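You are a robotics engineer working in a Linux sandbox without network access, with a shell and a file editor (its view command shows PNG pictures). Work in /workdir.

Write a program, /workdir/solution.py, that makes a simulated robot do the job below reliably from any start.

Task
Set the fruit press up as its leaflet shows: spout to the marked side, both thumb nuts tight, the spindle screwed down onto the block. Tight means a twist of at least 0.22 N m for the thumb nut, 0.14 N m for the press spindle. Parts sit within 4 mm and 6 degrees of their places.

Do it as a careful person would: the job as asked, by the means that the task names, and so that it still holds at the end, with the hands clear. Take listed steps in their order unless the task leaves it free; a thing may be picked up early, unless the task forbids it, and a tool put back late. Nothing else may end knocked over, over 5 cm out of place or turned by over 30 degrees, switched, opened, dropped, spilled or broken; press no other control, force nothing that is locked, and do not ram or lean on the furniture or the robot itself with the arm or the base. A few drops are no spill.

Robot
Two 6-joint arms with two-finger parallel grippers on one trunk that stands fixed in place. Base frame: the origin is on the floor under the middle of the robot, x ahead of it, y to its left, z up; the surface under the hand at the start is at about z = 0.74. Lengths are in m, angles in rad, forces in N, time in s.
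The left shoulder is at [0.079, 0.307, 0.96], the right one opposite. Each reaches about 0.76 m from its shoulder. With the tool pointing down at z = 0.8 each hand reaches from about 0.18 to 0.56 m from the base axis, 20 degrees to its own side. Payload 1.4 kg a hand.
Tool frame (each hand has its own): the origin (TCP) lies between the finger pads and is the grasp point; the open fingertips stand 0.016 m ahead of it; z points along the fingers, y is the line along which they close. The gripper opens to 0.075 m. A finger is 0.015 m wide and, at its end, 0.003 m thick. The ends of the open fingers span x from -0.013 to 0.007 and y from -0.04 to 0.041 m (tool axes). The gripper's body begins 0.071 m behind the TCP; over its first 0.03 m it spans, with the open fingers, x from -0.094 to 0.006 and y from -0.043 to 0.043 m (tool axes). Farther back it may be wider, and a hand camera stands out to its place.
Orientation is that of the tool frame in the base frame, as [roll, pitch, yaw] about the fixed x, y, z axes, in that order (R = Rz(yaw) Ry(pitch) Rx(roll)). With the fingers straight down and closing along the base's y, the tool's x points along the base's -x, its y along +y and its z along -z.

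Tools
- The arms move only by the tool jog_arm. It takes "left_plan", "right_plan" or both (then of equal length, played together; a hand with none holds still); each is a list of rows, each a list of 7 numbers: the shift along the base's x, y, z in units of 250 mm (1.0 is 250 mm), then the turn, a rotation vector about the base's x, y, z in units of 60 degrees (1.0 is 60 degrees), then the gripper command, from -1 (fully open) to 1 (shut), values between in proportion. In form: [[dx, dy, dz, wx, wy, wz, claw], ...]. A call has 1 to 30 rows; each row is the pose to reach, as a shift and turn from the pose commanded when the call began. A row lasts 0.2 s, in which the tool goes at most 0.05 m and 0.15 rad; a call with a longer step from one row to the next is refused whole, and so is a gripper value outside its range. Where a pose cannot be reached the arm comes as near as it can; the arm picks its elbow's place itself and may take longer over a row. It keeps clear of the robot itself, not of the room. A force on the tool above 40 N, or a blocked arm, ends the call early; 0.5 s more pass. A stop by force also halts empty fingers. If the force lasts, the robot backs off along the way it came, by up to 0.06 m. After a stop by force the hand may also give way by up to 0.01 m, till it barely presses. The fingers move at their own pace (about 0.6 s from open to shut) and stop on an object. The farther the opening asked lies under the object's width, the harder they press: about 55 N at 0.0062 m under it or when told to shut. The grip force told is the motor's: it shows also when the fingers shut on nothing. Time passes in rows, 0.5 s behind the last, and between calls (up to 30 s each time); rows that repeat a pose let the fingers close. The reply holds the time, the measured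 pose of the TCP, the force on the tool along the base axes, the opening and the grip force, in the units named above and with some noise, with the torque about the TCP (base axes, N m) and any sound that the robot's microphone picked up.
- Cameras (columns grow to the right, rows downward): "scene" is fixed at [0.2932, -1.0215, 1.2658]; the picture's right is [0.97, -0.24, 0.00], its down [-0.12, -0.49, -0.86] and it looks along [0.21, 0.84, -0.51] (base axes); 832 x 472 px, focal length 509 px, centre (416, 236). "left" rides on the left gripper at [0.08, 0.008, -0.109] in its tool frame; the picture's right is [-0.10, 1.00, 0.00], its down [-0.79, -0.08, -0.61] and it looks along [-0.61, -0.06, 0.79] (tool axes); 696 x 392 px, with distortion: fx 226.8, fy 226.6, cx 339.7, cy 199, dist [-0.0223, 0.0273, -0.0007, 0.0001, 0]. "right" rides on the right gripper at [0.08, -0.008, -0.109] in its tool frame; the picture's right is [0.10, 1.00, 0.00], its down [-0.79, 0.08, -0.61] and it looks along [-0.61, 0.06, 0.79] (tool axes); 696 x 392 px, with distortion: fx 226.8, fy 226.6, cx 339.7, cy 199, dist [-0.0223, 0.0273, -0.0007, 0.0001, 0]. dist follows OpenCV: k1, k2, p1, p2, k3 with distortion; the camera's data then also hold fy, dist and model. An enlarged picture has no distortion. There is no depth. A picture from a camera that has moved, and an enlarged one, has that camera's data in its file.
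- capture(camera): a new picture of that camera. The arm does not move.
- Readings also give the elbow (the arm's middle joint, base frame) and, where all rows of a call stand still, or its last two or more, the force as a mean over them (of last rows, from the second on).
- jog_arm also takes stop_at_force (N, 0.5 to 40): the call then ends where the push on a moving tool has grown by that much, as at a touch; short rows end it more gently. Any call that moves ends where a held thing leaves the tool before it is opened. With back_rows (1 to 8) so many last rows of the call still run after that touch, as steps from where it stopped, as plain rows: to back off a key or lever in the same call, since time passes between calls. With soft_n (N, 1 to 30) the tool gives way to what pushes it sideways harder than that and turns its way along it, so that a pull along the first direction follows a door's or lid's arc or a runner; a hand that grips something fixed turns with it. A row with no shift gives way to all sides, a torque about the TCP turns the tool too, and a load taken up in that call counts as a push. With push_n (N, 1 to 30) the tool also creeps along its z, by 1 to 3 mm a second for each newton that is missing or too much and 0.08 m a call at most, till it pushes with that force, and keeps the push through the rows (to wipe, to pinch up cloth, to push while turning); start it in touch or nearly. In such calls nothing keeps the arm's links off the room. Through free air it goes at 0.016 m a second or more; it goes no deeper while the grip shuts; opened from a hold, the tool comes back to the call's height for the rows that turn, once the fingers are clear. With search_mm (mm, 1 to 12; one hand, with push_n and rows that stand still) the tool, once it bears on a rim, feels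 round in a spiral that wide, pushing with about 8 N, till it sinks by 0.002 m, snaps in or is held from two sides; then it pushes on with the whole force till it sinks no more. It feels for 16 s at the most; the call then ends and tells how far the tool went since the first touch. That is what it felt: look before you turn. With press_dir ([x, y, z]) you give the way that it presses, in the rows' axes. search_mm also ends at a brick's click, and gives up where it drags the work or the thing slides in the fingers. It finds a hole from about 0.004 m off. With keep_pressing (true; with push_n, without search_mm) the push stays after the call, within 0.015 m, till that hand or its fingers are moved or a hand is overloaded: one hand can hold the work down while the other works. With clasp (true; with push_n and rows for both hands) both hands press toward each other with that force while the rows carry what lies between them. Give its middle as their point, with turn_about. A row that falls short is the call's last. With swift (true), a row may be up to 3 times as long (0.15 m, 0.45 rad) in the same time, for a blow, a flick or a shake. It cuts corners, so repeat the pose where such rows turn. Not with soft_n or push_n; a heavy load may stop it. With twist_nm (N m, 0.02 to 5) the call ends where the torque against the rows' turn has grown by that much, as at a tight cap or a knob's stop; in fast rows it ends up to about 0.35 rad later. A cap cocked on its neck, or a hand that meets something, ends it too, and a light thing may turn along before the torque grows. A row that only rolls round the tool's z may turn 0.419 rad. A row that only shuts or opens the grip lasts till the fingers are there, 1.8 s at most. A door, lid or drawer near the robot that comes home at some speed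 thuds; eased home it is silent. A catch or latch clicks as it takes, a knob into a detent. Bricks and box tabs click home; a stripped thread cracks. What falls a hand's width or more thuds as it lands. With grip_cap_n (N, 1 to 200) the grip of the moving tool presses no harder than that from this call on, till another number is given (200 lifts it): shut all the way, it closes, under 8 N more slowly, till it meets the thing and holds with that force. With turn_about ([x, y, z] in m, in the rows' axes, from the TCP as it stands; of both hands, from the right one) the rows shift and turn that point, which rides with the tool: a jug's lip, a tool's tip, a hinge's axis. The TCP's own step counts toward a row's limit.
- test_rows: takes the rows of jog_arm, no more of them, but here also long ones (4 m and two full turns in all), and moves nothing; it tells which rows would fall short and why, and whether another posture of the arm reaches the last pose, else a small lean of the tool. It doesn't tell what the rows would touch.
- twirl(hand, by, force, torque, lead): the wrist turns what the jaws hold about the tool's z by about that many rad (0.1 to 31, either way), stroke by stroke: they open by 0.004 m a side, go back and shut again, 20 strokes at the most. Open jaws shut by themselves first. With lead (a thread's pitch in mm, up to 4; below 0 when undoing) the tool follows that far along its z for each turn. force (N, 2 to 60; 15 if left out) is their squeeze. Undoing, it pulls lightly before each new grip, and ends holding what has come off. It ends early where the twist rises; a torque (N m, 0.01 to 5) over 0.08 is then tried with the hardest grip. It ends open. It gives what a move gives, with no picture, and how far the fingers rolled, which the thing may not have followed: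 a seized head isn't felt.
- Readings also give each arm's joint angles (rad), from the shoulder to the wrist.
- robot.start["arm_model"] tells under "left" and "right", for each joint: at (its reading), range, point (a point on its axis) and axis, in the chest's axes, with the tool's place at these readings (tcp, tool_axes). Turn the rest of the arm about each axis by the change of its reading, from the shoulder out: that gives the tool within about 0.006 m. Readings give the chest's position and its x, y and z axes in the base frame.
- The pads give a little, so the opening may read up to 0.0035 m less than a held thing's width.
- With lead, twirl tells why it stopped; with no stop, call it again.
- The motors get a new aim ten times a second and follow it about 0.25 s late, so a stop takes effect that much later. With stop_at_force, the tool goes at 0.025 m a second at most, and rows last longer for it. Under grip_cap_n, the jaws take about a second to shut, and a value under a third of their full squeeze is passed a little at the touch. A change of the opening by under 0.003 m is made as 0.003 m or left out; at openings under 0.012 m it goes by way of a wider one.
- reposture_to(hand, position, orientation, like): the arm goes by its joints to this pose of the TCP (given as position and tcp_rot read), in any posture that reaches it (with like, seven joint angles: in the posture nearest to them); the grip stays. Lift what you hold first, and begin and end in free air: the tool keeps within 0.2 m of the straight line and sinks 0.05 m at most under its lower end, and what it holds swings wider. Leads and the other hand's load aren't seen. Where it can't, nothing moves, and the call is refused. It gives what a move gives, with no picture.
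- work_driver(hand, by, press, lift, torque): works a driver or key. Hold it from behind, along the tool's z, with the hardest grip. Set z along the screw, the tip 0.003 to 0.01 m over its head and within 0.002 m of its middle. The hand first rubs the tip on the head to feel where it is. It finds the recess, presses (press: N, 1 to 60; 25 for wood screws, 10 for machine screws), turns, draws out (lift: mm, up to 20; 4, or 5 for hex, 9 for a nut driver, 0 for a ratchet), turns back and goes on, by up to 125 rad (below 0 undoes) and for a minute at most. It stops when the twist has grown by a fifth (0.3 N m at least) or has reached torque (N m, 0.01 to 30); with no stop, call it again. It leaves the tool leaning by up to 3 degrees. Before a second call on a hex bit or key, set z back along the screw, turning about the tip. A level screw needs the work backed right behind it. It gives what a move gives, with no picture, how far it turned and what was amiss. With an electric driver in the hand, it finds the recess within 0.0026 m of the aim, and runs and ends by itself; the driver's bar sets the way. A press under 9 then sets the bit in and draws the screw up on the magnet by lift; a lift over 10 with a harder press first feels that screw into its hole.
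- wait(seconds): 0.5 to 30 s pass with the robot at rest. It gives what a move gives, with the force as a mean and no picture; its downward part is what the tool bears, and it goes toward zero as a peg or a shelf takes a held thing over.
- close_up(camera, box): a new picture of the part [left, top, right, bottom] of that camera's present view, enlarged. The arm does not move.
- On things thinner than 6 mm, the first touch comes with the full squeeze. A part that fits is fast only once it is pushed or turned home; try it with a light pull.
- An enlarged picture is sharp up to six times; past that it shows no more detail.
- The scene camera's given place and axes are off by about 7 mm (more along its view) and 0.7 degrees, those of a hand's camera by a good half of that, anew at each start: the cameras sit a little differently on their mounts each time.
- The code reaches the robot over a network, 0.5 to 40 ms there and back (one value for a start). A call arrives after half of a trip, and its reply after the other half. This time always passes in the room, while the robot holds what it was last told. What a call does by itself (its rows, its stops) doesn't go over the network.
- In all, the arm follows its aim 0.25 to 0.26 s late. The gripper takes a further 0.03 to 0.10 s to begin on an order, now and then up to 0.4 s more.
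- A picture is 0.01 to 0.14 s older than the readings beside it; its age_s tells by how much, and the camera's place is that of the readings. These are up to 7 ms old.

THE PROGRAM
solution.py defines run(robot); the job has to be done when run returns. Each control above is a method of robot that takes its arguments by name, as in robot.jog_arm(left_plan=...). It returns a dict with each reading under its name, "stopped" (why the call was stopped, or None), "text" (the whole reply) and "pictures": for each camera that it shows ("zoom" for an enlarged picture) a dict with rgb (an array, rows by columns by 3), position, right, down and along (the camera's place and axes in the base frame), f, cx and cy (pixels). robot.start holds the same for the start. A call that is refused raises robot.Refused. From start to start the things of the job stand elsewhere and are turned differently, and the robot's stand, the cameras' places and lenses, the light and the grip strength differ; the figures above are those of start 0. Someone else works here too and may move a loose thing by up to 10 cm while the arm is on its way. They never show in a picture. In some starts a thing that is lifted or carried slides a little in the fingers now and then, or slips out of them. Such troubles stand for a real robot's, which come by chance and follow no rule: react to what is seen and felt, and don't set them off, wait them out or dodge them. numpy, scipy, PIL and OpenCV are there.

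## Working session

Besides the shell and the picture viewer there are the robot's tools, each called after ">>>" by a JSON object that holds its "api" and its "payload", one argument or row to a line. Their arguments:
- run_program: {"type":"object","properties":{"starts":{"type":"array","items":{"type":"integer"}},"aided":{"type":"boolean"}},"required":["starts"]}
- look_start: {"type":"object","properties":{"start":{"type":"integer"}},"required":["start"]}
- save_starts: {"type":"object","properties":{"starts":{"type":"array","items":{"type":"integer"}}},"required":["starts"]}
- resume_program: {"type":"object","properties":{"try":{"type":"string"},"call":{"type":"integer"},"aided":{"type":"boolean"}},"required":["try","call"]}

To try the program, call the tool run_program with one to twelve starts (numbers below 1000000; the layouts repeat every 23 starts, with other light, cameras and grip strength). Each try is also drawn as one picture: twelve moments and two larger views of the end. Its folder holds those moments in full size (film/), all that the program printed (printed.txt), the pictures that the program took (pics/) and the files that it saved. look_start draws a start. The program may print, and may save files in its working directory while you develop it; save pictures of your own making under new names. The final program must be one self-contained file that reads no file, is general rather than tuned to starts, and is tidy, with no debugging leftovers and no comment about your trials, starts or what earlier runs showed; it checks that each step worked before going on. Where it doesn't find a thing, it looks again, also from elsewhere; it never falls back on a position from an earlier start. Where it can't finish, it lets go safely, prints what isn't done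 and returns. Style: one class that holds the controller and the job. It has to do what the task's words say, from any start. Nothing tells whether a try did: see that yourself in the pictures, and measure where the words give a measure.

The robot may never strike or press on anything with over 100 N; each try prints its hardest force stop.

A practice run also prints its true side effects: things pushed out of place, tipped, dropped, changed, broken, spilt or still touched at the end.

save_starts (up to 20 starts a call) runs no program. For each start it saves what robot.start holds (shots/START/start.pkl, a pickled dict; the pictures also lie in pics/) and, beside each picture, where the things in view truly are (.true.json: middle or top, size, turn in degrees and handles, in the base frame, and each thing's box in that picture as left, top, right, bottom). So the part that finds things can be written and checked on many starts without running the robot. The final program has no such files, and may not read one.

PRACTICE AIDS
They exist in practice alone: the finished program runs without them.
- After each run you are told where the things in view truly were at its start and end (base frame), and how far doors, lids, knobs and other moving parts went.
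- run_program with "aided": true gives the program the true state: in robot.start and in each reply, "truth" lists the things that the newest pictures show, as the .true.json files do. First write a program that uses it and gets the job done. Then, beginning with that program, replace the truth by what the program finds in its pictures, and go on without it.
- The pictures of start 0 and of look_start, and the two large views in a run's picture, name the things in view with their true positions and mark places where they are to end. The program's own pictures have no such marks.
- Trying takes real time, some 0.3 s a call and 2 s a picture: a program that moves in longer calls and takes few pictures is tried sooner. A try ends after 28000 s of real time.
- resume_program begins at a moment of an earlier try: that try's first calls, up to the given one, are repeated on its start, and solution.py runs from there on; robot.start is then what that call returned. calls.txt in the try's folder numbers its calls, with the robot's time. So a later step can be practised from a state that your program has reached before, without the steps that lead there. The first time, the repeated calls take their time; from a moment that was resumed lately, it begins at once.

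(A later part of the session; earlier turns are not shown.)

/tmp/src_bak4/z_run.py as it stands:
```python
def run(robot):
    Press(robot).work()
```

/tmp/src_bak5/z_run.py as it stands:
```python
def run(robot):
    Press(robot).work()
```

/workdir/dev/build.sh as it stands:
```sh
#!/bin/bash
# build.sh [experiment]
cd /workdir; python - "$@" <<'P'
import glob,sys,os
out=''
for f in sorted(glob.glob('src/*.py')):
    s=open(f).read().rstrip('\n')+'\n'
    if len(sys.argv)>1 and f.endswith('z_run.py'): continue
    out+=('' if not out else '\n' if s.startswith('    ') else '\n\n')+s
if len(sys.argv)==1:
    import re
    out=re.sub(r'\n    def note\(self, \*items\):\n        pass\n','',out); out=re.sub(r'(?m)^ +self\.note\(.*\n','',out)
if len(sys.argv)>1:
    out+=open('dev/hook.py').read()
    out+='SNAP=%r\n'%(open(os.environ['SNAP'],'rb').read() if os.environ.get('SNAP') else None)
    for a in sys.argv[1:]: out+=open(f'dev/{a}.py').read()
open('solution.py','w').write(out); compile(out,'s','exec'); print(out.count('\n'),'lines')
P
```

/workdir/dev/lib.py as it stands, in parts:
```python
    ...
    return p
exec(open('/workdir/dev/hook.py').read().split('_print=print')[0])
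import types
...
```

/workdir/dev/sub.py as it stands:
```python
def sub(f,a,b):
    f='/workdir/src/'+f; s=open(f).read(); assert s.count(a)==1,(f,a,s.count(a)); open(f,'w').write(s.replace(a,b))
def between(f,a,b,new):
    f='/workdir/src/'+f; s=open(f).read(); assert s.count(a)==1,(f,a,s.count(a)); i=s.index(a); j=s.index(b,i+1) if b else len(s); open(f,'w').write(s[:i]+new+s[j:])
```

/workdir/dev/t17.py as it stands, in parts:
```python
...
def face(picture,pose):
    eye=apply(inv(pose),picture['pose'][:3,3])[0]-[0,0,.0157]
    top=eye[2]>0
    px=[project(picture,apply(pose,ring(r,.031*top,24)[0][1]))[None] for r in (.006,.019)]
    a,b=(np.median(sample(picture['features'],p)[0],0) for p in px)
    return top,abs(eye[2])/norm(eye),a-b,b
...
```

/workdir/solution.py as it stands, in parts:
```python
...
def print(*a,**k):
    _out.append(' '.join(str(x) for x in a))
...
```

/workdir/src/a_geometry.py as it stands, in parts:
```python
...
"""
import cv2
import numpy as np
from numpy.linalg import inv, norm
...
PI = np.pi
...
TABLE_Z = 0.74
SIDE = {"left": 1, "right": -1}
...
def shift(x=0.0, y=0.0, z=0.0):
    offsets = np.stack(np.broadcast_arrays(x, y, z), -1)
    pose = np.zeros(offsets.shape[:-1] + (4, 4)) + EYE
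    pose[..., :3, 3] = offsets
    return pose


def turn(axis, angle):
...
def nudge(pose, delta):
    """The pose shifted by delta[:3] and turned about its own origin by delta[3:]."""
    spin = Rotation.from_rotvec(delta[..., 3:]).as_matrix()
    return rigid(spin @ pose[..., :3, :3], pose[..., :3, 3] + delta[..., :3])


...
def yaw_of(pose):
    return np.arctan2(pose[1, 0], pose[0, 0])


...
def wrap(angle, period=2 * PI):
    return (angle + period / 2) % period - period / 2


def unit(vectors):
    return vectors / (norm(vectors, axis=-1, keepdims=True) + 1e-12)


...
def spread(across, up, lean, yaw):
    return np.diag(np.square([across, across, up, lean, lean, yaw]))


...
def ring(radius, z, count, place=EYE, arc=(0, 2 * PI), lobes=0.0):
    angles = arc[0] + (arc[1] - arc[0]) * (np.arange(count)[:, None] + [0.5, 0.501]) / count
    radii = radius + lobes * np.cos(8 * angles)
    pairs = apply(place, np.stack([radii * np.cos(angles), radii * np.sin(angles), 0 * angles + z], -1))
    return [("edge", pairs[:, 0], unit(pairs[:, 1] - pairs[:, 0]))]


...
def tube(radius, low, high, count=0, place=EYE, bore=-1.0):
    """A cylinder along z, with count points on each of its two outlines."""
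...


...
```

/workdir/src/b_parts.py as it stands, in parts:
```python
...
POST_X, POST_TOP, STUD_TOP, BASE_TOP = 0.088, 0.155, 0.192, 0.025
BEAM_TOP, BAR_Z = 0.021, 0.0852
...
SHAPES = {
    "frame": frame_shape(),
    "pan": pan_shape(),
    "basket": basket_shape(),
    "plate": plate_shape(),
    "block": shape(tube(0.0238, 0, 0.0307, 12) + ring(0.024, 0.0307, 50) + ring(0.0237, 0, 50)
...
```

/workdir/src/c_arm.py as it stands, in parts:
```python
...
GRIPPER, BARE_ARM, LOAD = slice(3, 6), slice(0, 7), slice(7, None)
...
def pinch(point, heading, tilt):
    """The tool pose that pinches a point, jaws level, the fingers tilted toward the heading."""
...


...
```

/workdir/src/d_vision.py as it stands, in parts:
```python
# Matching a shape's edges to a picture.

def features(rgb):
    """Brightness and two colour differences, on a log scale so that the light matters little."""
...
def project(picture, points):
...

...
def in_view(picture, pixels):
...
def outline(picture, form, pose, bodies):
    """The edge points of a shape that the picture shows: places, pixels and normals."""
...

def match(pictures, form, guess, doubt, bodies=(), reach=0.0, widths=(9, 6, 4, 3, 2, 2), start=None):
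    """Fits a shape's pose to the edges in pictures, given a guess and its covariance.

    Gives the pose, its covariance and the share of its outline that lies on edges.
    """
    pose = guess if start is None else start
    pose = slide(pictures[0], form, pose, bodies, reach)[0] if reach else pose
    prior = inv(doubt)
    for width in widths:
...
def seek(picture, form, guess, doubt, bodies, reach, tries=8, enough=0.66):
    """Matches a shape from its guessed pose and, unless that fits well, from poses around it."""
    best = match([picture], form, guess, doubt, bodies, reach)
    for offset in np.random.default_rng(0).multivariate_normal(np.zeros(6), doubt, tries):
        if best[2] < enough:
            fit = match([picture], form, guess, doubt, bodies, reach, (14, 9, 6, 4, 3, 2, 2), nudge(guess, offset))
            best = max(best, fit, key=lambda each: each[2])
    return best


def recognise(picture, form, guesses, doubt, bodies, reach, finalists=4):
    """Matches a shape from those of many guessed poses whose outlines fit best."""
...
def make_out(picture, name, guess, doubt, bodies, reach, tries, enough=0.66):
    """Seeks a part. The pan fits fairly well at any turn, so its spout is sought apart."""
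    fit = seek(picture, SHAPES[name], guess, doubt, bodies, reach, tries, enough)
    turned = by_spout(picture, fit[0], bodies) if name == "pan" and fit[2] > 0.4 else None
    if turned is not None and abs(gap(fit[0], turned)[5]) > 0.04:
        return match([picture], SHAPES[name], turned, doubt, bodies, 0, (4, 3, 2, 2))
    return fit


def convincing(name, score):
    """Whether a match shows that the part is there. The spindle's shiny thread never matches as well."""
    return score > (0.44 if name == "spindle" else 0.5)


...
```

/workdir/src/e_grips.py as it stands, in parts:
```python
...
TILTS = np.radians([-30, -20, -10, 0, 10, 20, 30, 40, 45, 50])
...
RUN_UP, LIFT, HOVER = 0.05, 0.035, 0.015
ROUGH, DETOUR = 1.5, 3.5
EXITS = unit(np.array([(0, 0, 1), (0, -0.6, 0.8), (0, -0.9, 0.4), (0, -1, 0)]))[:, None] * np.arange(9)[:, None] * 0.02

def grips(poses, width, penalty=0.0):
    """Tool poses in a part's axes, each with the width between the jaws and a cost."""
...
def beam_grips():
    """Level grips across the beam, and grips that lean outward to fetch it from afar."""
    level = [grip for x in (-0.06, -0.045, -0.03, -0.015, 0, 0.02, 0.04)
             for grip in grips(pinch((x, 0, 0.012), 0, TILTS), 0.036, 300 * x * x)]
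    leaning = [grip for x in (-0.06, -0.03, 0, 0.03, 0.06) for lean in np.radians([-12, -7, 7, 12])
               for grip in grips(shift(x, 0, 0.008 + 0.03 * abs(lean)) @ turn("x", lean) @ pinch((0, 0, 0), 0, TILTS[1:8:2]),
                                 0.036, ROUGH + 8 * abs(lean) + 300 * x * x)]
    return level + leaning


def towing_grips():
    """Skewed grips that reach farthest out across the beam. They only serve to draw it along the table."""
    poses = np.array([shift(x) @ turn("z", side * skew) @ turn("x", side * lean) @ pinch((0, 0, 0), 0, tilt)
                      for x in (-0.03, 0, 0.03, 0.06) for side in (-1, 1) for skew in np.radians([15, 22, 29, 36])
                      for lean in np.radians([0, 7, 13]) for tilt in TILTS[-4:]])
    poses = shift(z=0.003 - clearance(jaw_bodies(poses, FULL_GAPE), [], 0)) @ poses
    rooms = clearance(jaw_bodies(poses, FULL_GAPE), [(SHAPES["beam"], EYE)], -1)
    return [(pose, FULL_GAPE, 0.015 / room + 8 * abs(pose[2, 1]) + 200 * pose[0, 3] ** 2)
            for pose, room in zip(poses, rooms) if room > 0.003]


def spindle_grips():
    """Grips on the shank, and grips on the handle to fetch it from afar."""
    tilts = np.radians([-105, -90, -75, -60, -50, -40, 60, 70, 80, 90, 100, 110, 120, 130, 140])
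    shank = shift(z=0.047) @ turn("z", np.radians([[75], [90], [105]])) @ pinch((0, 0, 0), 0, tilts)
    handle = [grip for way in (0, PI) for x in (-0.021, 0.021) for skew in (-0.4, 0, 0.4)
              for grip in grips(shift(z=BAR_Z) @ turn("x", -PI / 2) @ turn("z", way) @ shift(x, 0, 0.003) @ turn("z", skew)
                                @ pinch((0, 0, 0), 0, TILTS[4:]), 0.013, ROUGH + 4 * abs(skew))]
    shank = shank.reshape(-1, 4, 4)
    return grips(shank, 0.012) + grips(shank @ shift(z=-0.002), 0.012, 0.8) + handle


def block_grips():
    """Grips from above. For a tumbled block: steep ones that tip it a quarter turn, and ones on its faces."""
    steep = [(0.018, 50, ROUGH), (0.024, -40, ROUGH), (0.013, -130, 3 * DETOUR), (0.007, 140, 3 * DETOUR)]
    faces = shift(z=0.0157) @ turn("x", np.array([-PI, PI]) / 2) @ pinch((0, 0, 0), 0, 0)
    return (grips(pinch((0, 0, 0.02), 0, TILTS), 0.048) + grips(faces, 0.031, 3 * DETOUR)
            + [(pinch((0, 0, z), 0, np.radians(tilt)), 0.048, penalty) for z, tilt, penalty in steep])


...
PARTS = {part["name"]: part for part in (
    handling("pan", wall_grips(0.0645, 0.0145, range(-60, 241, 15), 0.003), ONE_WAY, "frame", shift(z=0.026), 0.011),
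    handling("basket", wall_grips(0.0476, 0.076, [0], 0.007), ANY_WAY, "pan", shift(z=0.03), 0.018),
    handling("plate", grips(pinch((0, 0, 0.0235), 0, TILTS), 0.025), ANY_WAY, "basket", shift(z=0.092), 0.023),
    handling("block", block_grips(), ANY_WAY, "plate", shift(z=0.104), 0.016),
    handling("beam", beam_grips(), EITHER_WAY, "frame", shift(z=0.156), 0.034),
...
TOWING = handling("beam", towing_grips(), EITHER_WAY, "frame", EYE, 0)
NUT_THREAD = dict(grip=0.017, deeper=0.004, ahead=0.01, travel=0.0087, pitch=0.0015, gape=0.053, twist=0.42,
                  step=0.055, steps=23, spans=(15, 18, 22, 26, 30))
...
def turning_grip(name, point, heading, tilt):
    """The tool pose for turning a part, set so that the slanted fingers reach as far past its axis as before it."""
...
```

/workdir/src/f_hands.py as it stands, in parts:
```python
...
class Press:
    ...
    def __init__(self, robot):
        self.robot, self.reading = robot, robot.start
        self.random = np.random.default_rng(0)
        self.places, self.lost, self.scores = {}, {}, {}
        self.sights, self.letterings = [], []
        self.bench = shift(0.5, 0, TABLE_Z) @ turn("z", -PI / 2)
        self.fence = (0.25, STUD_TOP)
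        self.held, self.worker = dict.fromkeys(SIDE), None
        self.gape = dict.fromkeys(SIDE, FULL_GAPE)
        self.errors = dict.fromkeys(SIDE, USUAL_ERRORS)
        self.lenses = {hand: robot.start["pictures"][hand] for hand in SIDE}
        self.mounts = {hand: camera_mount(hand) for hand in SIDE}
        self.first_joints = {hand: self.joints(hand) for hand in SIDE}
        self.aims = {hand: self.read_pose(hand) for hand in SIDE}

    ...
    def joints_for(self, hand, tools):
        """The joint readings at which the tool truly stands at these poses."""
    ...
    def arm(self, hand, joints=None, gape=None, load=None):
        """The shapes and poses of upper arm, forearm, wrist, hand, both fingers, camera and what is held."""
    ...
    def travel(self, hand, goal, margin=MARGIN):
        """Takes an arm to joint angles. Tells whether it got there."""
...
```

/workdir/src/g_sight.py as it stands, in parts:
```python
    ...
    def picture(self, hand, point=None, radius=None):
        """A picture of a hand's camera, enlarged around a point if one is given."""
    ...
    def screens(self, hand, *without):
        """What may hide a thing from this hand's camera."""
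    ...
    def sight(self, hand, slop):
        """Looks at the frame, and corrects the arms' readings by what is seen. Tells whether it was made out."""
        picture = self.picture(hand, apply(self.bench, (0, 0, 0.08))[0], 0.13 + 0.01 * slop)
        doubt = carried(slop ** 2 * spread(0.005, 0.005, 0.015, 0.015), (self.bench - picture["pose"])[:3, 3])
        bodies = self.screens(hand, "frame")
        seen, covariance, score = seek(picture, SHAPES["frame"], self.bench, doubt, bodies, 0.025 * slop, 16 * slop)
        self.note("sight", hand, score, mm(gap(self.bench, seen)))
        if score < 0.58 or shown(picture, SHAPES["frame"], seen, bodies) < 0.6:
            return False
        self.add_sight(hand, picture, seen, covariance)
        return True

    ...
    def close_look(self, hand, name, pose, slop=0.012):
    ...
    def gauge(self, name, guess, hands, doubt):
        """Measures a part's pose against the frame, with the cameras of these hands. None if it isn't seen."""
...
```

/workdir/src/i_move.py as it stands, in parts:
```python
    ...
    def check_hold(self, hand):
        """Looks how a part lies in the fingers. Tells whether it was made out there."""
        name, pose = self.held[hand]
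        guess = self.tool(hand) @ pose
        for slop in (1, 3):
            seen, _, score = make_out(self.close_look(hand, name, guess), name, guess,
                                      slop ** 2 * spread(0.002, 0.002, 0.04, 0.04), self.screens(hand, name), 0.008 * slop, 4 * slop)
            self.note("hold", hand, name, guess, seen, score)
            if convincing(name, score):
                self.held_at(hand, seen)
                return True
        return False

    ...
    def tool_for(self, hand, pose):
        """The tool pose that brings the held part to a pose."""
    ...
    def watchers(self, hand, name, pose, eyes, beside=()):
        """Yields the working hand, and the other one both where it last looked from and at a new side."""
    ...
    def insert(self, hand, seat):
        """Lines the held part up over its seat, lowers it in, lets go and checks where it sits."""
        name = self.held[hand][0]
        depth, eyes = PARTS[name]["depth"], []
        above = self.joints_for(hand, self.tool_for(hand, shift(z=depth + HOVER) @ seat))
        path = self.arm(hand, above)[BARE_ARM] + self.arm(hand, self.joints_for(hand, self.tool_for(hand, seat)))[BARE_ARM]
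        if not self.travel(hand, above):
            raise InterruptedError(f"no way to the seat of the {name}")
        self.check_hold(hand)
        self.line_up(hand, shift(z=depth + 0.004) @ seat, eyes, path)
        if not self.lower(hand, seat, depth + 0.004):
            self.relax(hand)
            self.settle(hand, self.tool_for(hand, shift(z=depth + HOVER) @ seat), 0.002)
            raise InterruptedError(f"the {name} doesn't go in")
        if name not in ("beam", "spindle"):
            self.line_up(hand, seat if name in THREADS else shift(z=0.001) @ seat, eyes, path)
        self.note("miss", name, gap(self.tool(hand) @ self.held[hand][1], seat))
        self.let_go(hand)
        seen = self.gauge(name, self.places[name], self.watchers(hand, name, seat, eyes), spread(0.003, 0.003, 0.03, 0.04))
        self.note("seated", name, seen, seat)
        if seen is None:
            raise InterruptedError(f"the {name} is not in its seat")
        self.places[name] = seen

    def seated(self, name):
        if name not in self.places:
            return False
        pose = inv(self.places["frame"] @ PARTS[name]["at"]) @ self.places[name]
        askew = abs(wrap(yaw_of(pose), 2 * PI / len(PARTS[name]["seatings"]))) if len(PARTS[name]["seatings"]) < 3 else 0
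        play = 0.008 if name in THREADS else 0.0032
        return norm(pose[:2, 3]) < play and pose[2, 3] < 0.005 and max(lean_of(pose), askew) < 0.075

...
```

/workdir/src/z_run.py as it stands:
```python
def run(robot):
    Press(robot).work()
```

>>> {"api": "run_program", "payload": {
  "starts": [30,32,33,34],
  "aided": true
}}

```text
start 30: the program ran to its end; ended at 531 s after 376 calls; force stops 0; side effects: none; picture: runs/028_start30/film.png
truly, at the start (base frame, m): juice pan middle [0.347, 0.274, 0.751], turned -144.0 degrees; slatted press basket middle [0.636, -0.26, 0.782], turned -4.0 degrees; pressing plate middle [0.654, 0.144, 0.754], turned 164.0 degrees; packing block middle [0.548, 0.255, 0.756], turned -6.0 degrees; cross beam middle [0.314, -0.312, 0.751], turned 67.0 degrees; thumb nut middle [0.436, -0.406, 0.793], turned -99.0 degrees; thumb nut middle [0.428, -0.455, 0.793], turned -99.0 degrees; press spindle middle [0.495, -0.304, 0.748], turned -4.0 degrees; press frame middle [0.495, -0.05, 0.833], turned -90.0 degrees; spindle rest middle [0.427, -0.46, 0.761], turned -99.0 degrees
truly, at the end (base frame, m): juice pan middle [0.347, 0.274, 0.751], turned -144.0 degrees; slatted press basket middle [0.636, -0.26, 0.782], turned -4.0 degrees; pressing plate middle [0.654, 0.144, 0.754], turned 164.0 degrees; packing block middle [0.603, 0.358, 0.756], turned 37.0 degrees; cross beam middle [0.314, -0.312, 0.751], turned 67.0 degrees; thumb nut middle [0.436, -0.406, 0.793], turned -99.0 degrees; thumb nut middle [0.428, -0.455, 0.793], turned -99.0 degrees; press spindle middle [0.495, -0.304, 0.748], turned -4.0 degrees; spindle rest middle [0.427, -0.46, 0.761], turned -99.0 degrees; press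 frame middle [0.495, -0.05, 0.833], turned -90.0 degrees
TRUE dropped block [([0.477, 0.408, 0.756], 12.0, 180)]
Trying again: the block is not where it was
TRUE lean of tool in block 129
TRUE after block [([0.609, 0.312, 0.756], -60.0, 0)]
TRUE dropped block [([0.506, 0.192, 0.764], 163.0, 90)]
TRUE lean of tool in block 129
TRUE after block [([0.605, 0.272, 0.756], 116.0, 0)]
TRUE dropped block [([0.582, 0.267, 0.756], 141.0, 0)]
TRUE lean of tool in block 129
TRUE after block [([0.602, 0.366, 0.756], -174.0, 0)]
TRUE dropped block [([0.507, 0.268, 0.756], -57.0, 180)]
TRUE lean of tool in block 129
TRUE after block [([0.603, 0.358, 0.756], 37.0, 0)]
real 595 sim 530.8 calls 376 in calls 530

start 32: the program ran to its end; ended at 581 s after 392 calls; force stops 0; side effects: none; picture: runs/028_start32/film.png
truly, at the start (base frame, m): juice pan middle [0.295, 0.127, 0.751], turned -79.0 degrees; slatted press basket middle [0.25, -0.23, 0.782], turned -106.0 degrees; pressing plate middle [0.53, 0.309, 0.754], turned 117.0 degrees; packing block middle [0.447, 0.06, 0.756], turned 72.0 degrees; cross beam middle [0.564, -0.457, 0.751], turned -55.0 degrees; thumb nut middle [0.374, -0.361, 0.793], turned -60.0 degrees; thumb nut middle [0.399, -0.404, 0.793], turned -60.0 degrees; press spindle middle [0.543, -0.681, 0.748], turned 115.0 degrees; spindle rest middle [0.402, -0.409, 0.761], turned -60.0 degrees; press frame middle [0.495, -0.15, 0.833], turned -90.0 degrees
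truly, at the end (base frame, m): juice pan middle [0.295, 0.127, 0.751], turned -79.0 degrees; slatted press basket middle [0.25, -0.23, 0.782], turned -106.0 degrees; pressing plate middle [0.532, 0.314, 0.754], turned 117.0 degrees; packing block middle [0.592, 0.115, 0.756], turned -119.0 degrees; cross beam middle [0.564, -0.457, 0.751], turned -55.0 degrees; thumb nut middle [0.374, -0.361, 0.793], turned -60.0 degrees; thumb nut middle [0.399, -0.404, 0.793], turned -60.0 degrees; press spindle middle [0.543, -0.681, 0.748], turned 115.0 degrees; press frame middle [0.495, -0.15, 0.833], turned -90.0 degrees; spindle rest middle [0.402, -0.409, 0.761], turned -60.0 degrees; press leaflet middle [0.796, -0.121, 0.873], turned -93.0 degrees
TRUE dropped block [([0.571, 0.393, 0.764], 13.0, 90)]
TRUE lean of tool in block 130
TRUE after block [([0.565, 0.062, 0.756], 90.0, 0)]
TRUE dropped block [([0.487, 0.219, 0.756], 50.0, 180)]
TRUE lean of tool in block 130
TRUE after block [([0.588, 0.102, 0.756], -108.0, 0)]
TRUE dropped block [([0.527, 0.241, 0.756], -11.0, 180)]
TRUE lean of tool in block 130
TRUE after block [([0.594, 0.098, 0.756], -69.0, 0)]
TRUE dropped block [([0.504, 0.259, 0.764], -125.0, 90)]
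TRUE lean of tool in block 130
TRUE after block [([0.592, 0.115, 0.756], -119.0, 0)]
real 655 sim 580.4 calls 392 in calls 578

start 33: the program ran to its end; ended at 1641 s after 1103 calls; force stops 0; side effects: none; picture: runs/028_start33/film.png
truly, at the start (base frame, m): juice pan middle [0.541, 0.076, 0.751], turned 2.0 degrees; slatted press basket middle [0.276, -0.263, 0.782], turned 148.0 degrees; pressing plate middle [0.474, 0.251, 0.754], turned 99.0 degrees; packing block middle [0.378, 0.053, 0.756], turned 78.0 degrees; cross beam middle [0.582, -0.466, 0.751], turned -112.0 degrees; thumb nut middle [0.412, -0.455, 0.793], turned -105.0 degrees; thumb nut middle [0.399, -0.503, 0.793], turned -105.0 degrees; press spindle middle [0.372, -0.601, 0.748], turned 82.0 degrees; press frame middle [0.495, -0.15, 0.833], turned -90.0 degrees; spindle rest middle [0.398, -0.508, 0.761], turned -105.0 degrees; clay seedling pot middle [0.05, 0.705, 0.964], turned 0.0 degrees
truly, at the end (base frame, m): juice pan middle [0.541, 0.076, 0.751], turned 2.0 degrees; slatted press basket middle [0.276, -0.263, 0.782], turned 148.0 degrees; pressing plate middle [0.475, 0.252, 0.754], turned 99.0 degrees; packing block middle [0.475, 0.199, 0.764], turned 56.0 degrees; cross beam middle [0.582, -0.466, 0.751], turned -112.0 degrees; thumb nut middle [0.412, -0.455, 0.793], turned -105.0 degrees; thumb nut middle [0.399, -0.503, 0.793], turned -105.0 degrees; press spindle middle [0.372, -0.601, 0.748], turned 82.0 degrees; spindle rest middle [0.398, -0.508, 0.761], turned -105.0 degrees; press frame middle [0.495, -0.15, 0.833], turned -90.0 degrees
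TRUE dropped block [([0.353, 0.186, 0.764], 56.0, 90)]
TRUE lean of tool in block 130
TRUE after block [([0.343, 0.175, 0.756], 136.0, 0)]
TRUE dropped block [([0.396, 0.223, 0.756], 74.0, 180)]
TRUE lean of tool in block 129
TRUE after block [([0.373, 0.16, 0.756], 63.0, 0)]
TRUE dropped block [([0.475, 0.199, 0.764], 56.0, 21)]
Giving up the block is not to be found
TRUE after block [([0.475, 0.199, 0.764], 56.0, 21)]
Giving up no hand can reach the block
TRUE after block [([0.475, 0.199, 0.764], 56.0, 21)]
real 1644 sim 1641.3 calls 1103 in calls 1469

start 34: the program ran to its end; ended at 1168 s after 801 calls; force stops 0; side effects: press block on the floor; picture: runs/028_start34/film.png
truly, at the start (base frame, m): juice pan middle [0.382, 0.234, 0.751], turned -95.0 degrees; slatted press basket middle [0.541, -0.252, 0.782], turned -94.0 degrees; pressing plate middle [0.392, 0.401, 0.754], turned -109.0 degrees; packing block middle [0.586, 0.307, 0.756], turned -178.0 degrees; cross beam middle [0.337, -0.287, 0.751], turned 107.0 degrees; thumb nut middle [0.427, -0.337, 0.793], turned -88.0 degrees; thumb nut middle [0.428, -0.387, 0.793], turned -88.0 degrees; press spindle middle [0.537, -0.377, 0.748], turned 107.0 degrees; press frame middle [0.495, 0.0, 0.833], turned -90.0 degrees; spindle rest middle [0.429, -0.392, 0.761], turned -88.0 degrees
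truly, at the end (base frame, m): juice pan middle [0.382, 0.232, 0.751], turned -93.0 degrees; slatted press basket middle [0.541, -0.252, 0.782], turned -94.0 degrees; pressing plate middle [0.39, 0.405, 0.754], turned -111.0 degrees; cross beam middle [0.337, -0.287, 0.751], turned 107.0 degrees; thumb nut middle [0.427, -0.337, 0.793], turned -88.0 degrees; thumb nut middle [0.428, -0.387, 0.793], turned -88.0 degrees; press spindle middle [0.537, -0.377, 0.748], turned 107.0 degrees; spindle rest middle [0.429, -0.392, 0.761], turned -88.0 degrees; clay seedling pot middle [0.05, 0.855, 0.964], turned 0.0 degrees
TRUE dropped block [([0.496, 0.151, 0.763], 20.0, 90)]
TRUE lean of tool in block 140
Trying again: stopped in row 5 (left hand): the held thing left the tool; the commanded pose is now the measured one
Giving up the block is not to be found
TRUE after block [([-0.643, 0.223, 0.016], 95.0, 0)]
t, choice = PARTS[name], self.choose_grip(name)
                                ~~~~~~~~~~~~~~~~^^^^^^
  File "solution.py", line 1407, in choose_grip
    starts, seats = self.places[name] @ part["turns"], self.seat_of(name) @ part["seatings"]
                    ~~~~~~~~~~~^^^^^^
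KeyError: 'block'

real 1119 sim 1167.7 calls 801 in calls 1004
```

```bash
cd /workdir; dev/build.sh; awk 'length>120 {print FILENAME": "FNR": "length}' src/*.py | wc -l; grep -n '.\{121,\}' src/*.py | grep -v 'self.note' ; python - <<'E'
import re,ast
s=open('/workdir/solution.py').read()
t=ast.parse(s)
names=set()
for n in ast.walk(t):
    if isinstance(n,ast.FunctionDef): names.add(n.name)
for n in t.body:
    if isinstance(n,ast.Assign):
        for x in ast.walk(n.targets[0]):
            if isinstance(x,ast.Name): names.add(x.id)
print([n for n in names if len(re.findall(r'\b'+n+r'\b',s))<2])
E
python -m pyflakes solution.py 2>&1 | head
```

```text
1844 lines
23
src/b_parts.py:45:                 + tube(0.011, 0.012, 0.028) + ring(0.0128, 0.0126, 24) + ring(0.0128, 0.0258, 24) + ring(0.011, 0.028, 24))
src/d_vision.py:77:    """Shifts a pose across the view, by up to reach (m), to where its outline lies on edges best. Also tells how well."""
src/d_vision.py:141:    return max((match([picture], form, guess, doubt, bodies, 0, (14, 9, 6, 4, 3, 2, 2), pose) for pose, _, guess in slid),
src/d_vision.py:214:LOOKOUTS = [(0, -0.5, 1.7), (-0.35, 0, 1.35), (0, 0.3, 1.0), (0.5, 0, 1.6), (-0.35, 0, 1.6), (-0.7, -0.5, 1.7), (0.9, -0.5, 1.7)]
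src/e_grips.py:28:               for grip in grips(shift(x, 0, 0.008 + 0.03 * abs(lean)) @ turn("x", lean) @ pinch((0, 0, 0), 0, TILTS[1:8:2]),
src/e_grips.py:49:              for grip in grips(shift(z=BAR_Z) @ turn("x", -PI / 2) @ turn("z", way) @ shift(x, 0, 0.003) @ turn("z", skew)
src/g_sight.py:82:        if in_view(picture, project(picture, face)).all() and unit(face[0] - picture["pose"][:3, 3]) @ seen[:3, 1] > 0.35:
src/g_sight.py:131:        doubt = spread(0.6 * reach, 0.002 + 0.03 * lean, max(lean, 0.08 * (name == "spindle")), 0.3 if "nut" in name else 0.08)
src/g_sight.py:145:        """The move that takes a camera from its reckoned place to where the frame shows it to be, with its covariance."""
src/g_sight.py:149:        seen, covariance, score = seek(picture, SHAPES["frame"], frame, doubt, self.screens(hand, "frame"), 0.008, 3, 0.6)
src/h_find.py:27:        worse = [other for other, best in self.scores.items() if best < score and other in self.places and other != name]
src/h_find.py:64:            seen, covariance, score = recognise(picture, SHAPES["frame"], guesses, spread(0.05, 0.05, 0.06, 0.1), bodies, 0.06, 10)
src/i_move.py:9:        costs = np.where((free > 0.03 * part["spare"]) & (abs(tools[..., 2, 1]) < 0.4), 0.15 / (abs(free) + 0.05), np.inf)
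src/i_move.py:183:                                      slop ** 2 * spread(0.002, 0.002, 0.04, 0.04), self.screens(hand, name), 0.008 * slop, 4 * slop)
src/i_move.py:248:        """Lowers the held part from a height into its seat, and tries round about if it catches. Tells whether it sank."""
src/i_move.py:262:            for level in np.r_[start - 0.003, start - 0.006, np.arange(start - 0.009, 0, -0.007), -0.001, -0.003, -0.003]:
src/i_move.py:277:        path = self.arm(hand, above)[BARE_ARM] + self.arm(hand, self.joints_for(hand, self.tool_for(hand, seat)))[BARE_ARM]
src/i_move.py:290:        seen = self.gauge(name, self.places[name], self.watchers(hand, name, seat, eyes), spread(0.003, 0.003, 0.03, 0.04))
src/i_move.py:300:        askew = abs(wrap(yaw_of(pose), 2 * PI / len(PARTS[name]["seatings"]))) if len(PARTS[name]["seatings"]) < 3 else 0
src/k_screw.py:51:        """Turns a gripped part on in small steps. It is tight once it stands the twist or its shape forces the jaws apart."""
src/k_screw.py:70:        if not self.travel(hand, self.joints_for(hand, turning_grip(name, point, last + span / 2, tilt) @ shift(z=-0.03))):
['run', '__init__']
python3.13: No module named pyflakes
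```

```bash
cd /workdir; cp -r src /tmp/src_bak6; cat > /tmp/ed.py <<'E'
import sys; sys.path.insert(0,'/workdir/dev')
from sub import *
sub('b_parts.py','''                 + tube(0.011, 0.012, 0.028) + ring(0.0128, 0.0126, 24) + ring(0.0128, 0.0258, 24) + ring(0.011, 0.028, 24))''',
'''                 + tube(0.011, 0.012, 0.028) + ring(0.0128, 0.0126, 24) + ring(0.0128, 0.0258, 24)
                 + ring(0.011, 0.028, 24))''')
sub('d_vision.py','''"""Shifts a pose across the view, by up to reach (m), to where its outline lies on edges best. Also tells how well."""''',
'''"""Shifts a pose across the view, by up to reach (m), to where its outline fits best. Also tells how well."""''')
sub('d_vision.py','''    return max((match([picture], form, guess, doubt, bodies, 0, (14, 9, 6, 4, 3, 2, 2), pose) for pose, _, guess in slid),
               key=lambda fit: fit[2])''','''    fits = [match([picture], form, guess, doubt, bodies, 0, FROM_AFAR, pose) for pose, _, guess in slid]
    return max(fits, key=lambda fit: fit[2])''')
sub('d_vision.py','''reach, (14, 9, 6, 4, 3, 2, 2), nudge(guess, offset))''','''reach, FROM_AFAR, nudge(guess, offset))''')
sub('d_vision.py','''widths=(9, 6, 4, 3, 2, 2), start=None''','''widths=FROM_AFAR[1:], start=None''')
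sub('d_vision.py','''doubt, bodies, 0, (4, 3, 2, 2))''','''doubt, bodies, 0, FROM_AFAR[3:])''')
sub('d_vision.py','''# Matching a shape's edges to a picture.

''','''# Matching a shape's edges to a picture. Round by round, edges are sought within fewer pixels of the outline.

FROM_AFAR = (14, 9, 6, 4, 3, 2, 2)


''')
sub('d_vision.py',"The spindle's shiny thread never matches as well.","A shiny thread, as the spindle's, makes faint edges.")
sub('d_vision.py','''LOOKOUTS = [(0, -0.5, 1.7), (-0.35, 0, 1.35), (0, 0.3, 1.0), (0.5, 0, 1.6), (-0.35, 0, 1.6), (-0.7, -0.5, 1.7), (0.9, -0.5, 1.7)]''',
'''# The left arm's base, shoulder and elbow angles from which its camera overlooks the table.
LOOKOUTS = [(0, -0.5, 1.7), (-0.35, 0, 1.35), (0, 0.3, 1.0), (0.5, 0, 1.6), (-0.35, 0, 1.6),
            (-0.7, -0.5, 1.7), (0.9, -0.5, 1.7)]''')
between('e_grips.py','''    leaning = [grip for x in (-0.06, -0.03''','''def towing_grips''','''    leaning = []
    for x, lean in product((-0.06, -0.03, 0, 0.03, 0.06), np.radians([-12, -7, 7, 12])):
        poses = shift(x, 0, 0.008 + 0.03 * abs(lean)) @ turn("x", lean) @ pinch((0, 0, 0), 0, TILTS[1:8:2])
        leaning += grips(poses, 0.036, ROUGH + 8 * abs(lean) + 300 * x * x)
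    return level + leaning


''')
between('e_grips.py','''    handle = [grip for way in (0, PI)''','''def block_grips''','''    shank, handle = shank.reshape(-1, 4, 4), []
    for way, x, skew in product((0, PI), (-0.021, 0.021), (-0.4, 0, 0.4)):
        place = shift(z=BAR_Z) @ turn("x", -PI / 2) @ turn("z", way) @ shift(x, 0, 0.003) @ turn("z", skew)
        handle += grips(place @ pinch((0, 0, 0), 0, TILTS[4:]), 0.013, ROUGH + 4 * abs(skew))
    return grips(shank, 0.012) + grips(shank @ shift(z=-0.002), 0.012, 0.8) + handle


''')
sub('a_geometry.py','''import cv2
''','''from itertools import product

import cv2
''')
sub('g_sight.py','''        if in_view(picture, project(picture, face)).all() and unit(face[0] - picture["pose"][:3, 3]) @ seen[:3, 1] > 0.35:
''','''        facing = unit(face[0] - picture["pose"][:3, 3]) @ seen[:3, 1]
        if in_view(picture, project(picture, face)).all() and facing > 0.35:
''')
sub('g_sight.py','''        doubt = spread(0.6 * reach, 0.002 + 0.03 * lean, max(lean, 0.08 * (name == "spindle")), 0.3 if "nut" in name else 0.08)
''','''        doubt = spread(0.6 * reach, 0.002 + 0.03 * lean, max(lean, 0.08 * (name == "spindle")),
                       0.3 if "nut" in name else 0.08)
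''')
sub('g_sight.py','''"""The move that takes a camera from its reckoned place to where the frame shows it to be, with its covariance."""''',
'''"""The move from a camera's reckoned place to where the frame shows it to be, with its covariance."""''')
sub('g_sight.py','''        seen, covariance, score = seek(picture, SHAPES["frame"], frame, doubt, self.screens(hand, "frame"), 0.008, 3, 0.6)
''','''        bodies = self.screens(hand, "frame")
        seen, covariance, score = seek(picture, SHAPES["frame"], frame, doubt, bodies, 0.008, 3, 0.6)
''')
sub('h_find.py','''        worse = [other for other, best in self.scores.items() if best < score and other in self.places and other != name]
''','''        worse = [other for other in self.scores if other in self.places and other != name and self.scores[other] < score]
'''.replace('''        worse = [other for other in self.scores if other in self.places and other != name and self.scores[other] < score]
''','''        rivals = [other for other in self.scores if other in self.places and other != name]
        worse = [other for other in rivals if self.scores[other] < score]
'''))
sub('h_find.py','''            bodies = self.screens(hand, "frame")
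            seen, covariance, score = recognise(picture, SHAPES["frame"], guesses, spread(0.05, 0.05, 0.06, 0.1), bodies, 0.06, 10)
''','''            bodies, doubt = self.screens(hand, "frame"), spread(0.05, 0.05, 0.06, 0.1)
            seen, covariance, score = recognise(picture, SHAPES["frame"], guesses, doubt, bodies, 0.06, 10)
''')
sub('i_move.py','''        costs = np.where((free > 0.03 * part["spare"]) & (abs(tools[..., 2, 1]) < 0.4), 0.15 / (abs(free) + 0.05), np.inf)
''','''        level = abs(tools[..., 2, 1]) < 0.4
        costs = np.where((free > 0.03 * part["spare"]) & level, 0.15 / (abs(free) + 0.05), np.inf)
''')
sub('i_move.py','''            seen, _, score = make_out(self.close_look(hand, name, guess), name, guess,
                                      slop ** 2 * spread(0.002, 0.002, 0.04, 0.04), self.screens(hand, name), 0.008 * slop, 4 * slop)
''','''            picture, doubt = self.close_look(hand, name, guess), slop ** 2 * spread(0.002, 0.002, 0.04, 0.04)
            seen, _, score = make_out(picture, name, guess, doubt, self.screens(hand, name), 0.008 * slop, 4 * slop)
''')
sub('i_move.py','''"""Lowers the held part from a height into its seat, and tries round about if it catches. Tells whether it sank."""''',
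'''"""Lowers the held part into its seat, and tries round about if it catches. Tells whether it sank."""''')
sub('i_move.py','''            for level in np.r_[start - 0.003, start - 0.006, np.arange(start - 0.009, 0, -0.007), -0.001, -0.003, -0.003]:
''','''            levels = np.r_[start - 0.003, start - 0.006, np.arange(start - 0.009, 0, -0.007), -0.001, -0.003, -0.003]
            for level in levels:
''')
sub('i_move.py','''        above = self.joints_for(hand, self.tool_for(hand, shift(z=depth + HOVER) @ seat))
        path = self.arm(hand, above)[BARE_ARM] + self.arm(hand, self.joints_for(hand, self.tool_for(hand, seat)))[BARE_ARM]
''','''        above, below = self.joints_for(hand, self.tool_for(hand, shift(z=[depth + HOVER, 0]) @ seat))
        path = self.arm(hand, above)[BARE_ARM] + self.arm(hand, below)[BARE_ARM]
''')
sub('i_move.py','''        seen = self.gauge(name, self.places[name], self.watchers(hand, name, seat, eyes), spread(0.003, 0.003, 0.03, 0.04))
''','''        hands = self.watchers(hand, name, seat, eyes)
        seen = self.gauge(name, self.places[name], hands, spread(0.003, 0.003, 0.03, 0.04))
''')
sub('i_move.py','''    def seated(self, name):
        if name not in self.places:
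''','''    def seated(self, name):
        """Whether a part was seen in its seat. A thread centres its part by itself, so there the eye may be laxer."""
        if name not in self.places:
''')
sub('i_move.py','''        askew = abs(wrap(yaw_of(pose), 2 * PI / len(PARTS[name]["seatings"]))) if len(PARTS[name]["seatings"]) < 3 else 0
''','''        ways = len(PARTS[name]["seatings"])
        askew = abs(wrap(yaw_of(pose), 2 * PI / ways)) if ways < 3 else 0
''')
sub('k_screw.py','''"""Turns a gripped part on in small steps. It is tight once it stands the twist or its shape forces the jaws apart."""''',
'''"""Turns a gripped part on in small steps. It is tight once it stands the twist or forces the jaws apart."""''')
sub('k_screw.py','''        if not self.travel(hand, self.joints_for(hand, turning_grip(name, point, last + span / 2, tilt) @ shift(z=-0.03))):
''','''        short = turning_grip(name, point, last + span / 2, tilt) @ shift(z=-0.03)
        if not self.travel(hand, self.joints_for(hand, short)):
''')
sub('e_grips.py','''NUT_THREAD = dict(''','''
# How the threaded parts are turned: where to pinch them, how far down they run, the twist that counts as tight
# (with a margin for the joints' friction), the steps of the last turn, and the strokes' lengths in 5 degree units.
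NUT_THREAD = dict(''')
sub('e_grips.py','''ROUGH, DETOUR = 1.5, 3.5
''','''# Costs in planning: of a grip that only serves to fetch a part, and of a stop on the table for a new grip.
ROUGH, DETOUR = 1.5, 3.5
''')
sub('f_hands.py','''        self.places, self.lost, self.scores = {}, {}, {}
        self.sights, self.letterings = [], []
        self.bench = shift(0.5, 0, TABLE_Z) @ turn("z", -PI / 2)
        self.fence = (0.25, STUD_TOP)
        self.held, self.worker = dict.fromkeys(SIDE), None
''','''        self.places, self.lost = {}, {}  # where things are, and where missing ones were last
        self.scores, self.sights, self.letterings = {}, [], []
        self.bench = shift(0.5, 0, TABLE_Z) @ turn("z", -PI / 2)  # the middle of the work area: ahead, then the frame
        self.fence = (0.25, STUD_TOP)  # how far back and how low an arm may go where things aren't known yet
        self.held, self.worker = dict.fromkeys(SIDE), None  # each hand's part with its pose in the tool's axes
''')
E
python /tmp/ed.py;  grep -n '.\{121,\}' src/*.py | grep -v 'self.note'; dev/build.sh; python - <<'E'
import numpy as np,glob
def ld(d):
    g={}; exec('\n\n'.join(open(f).read().rstrip('\n')+'\n' for f in sorted(glob.glob(d+'/*.py'))),g); return g
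a,b=ld('/tmp/src_bak6'),ld('/workdir/src')
print([np.allclose(a['PARTS'][n][k],b['PARTS'][n][k]) for n in a['PARTS'] for k in('grips','penalties')])
E
dev/build.sh devp e10
```

```text
1867 lines
[True, True, True, True, True, True, True, True, True, True, True, True, True, True, True, True]
1986 lines
```

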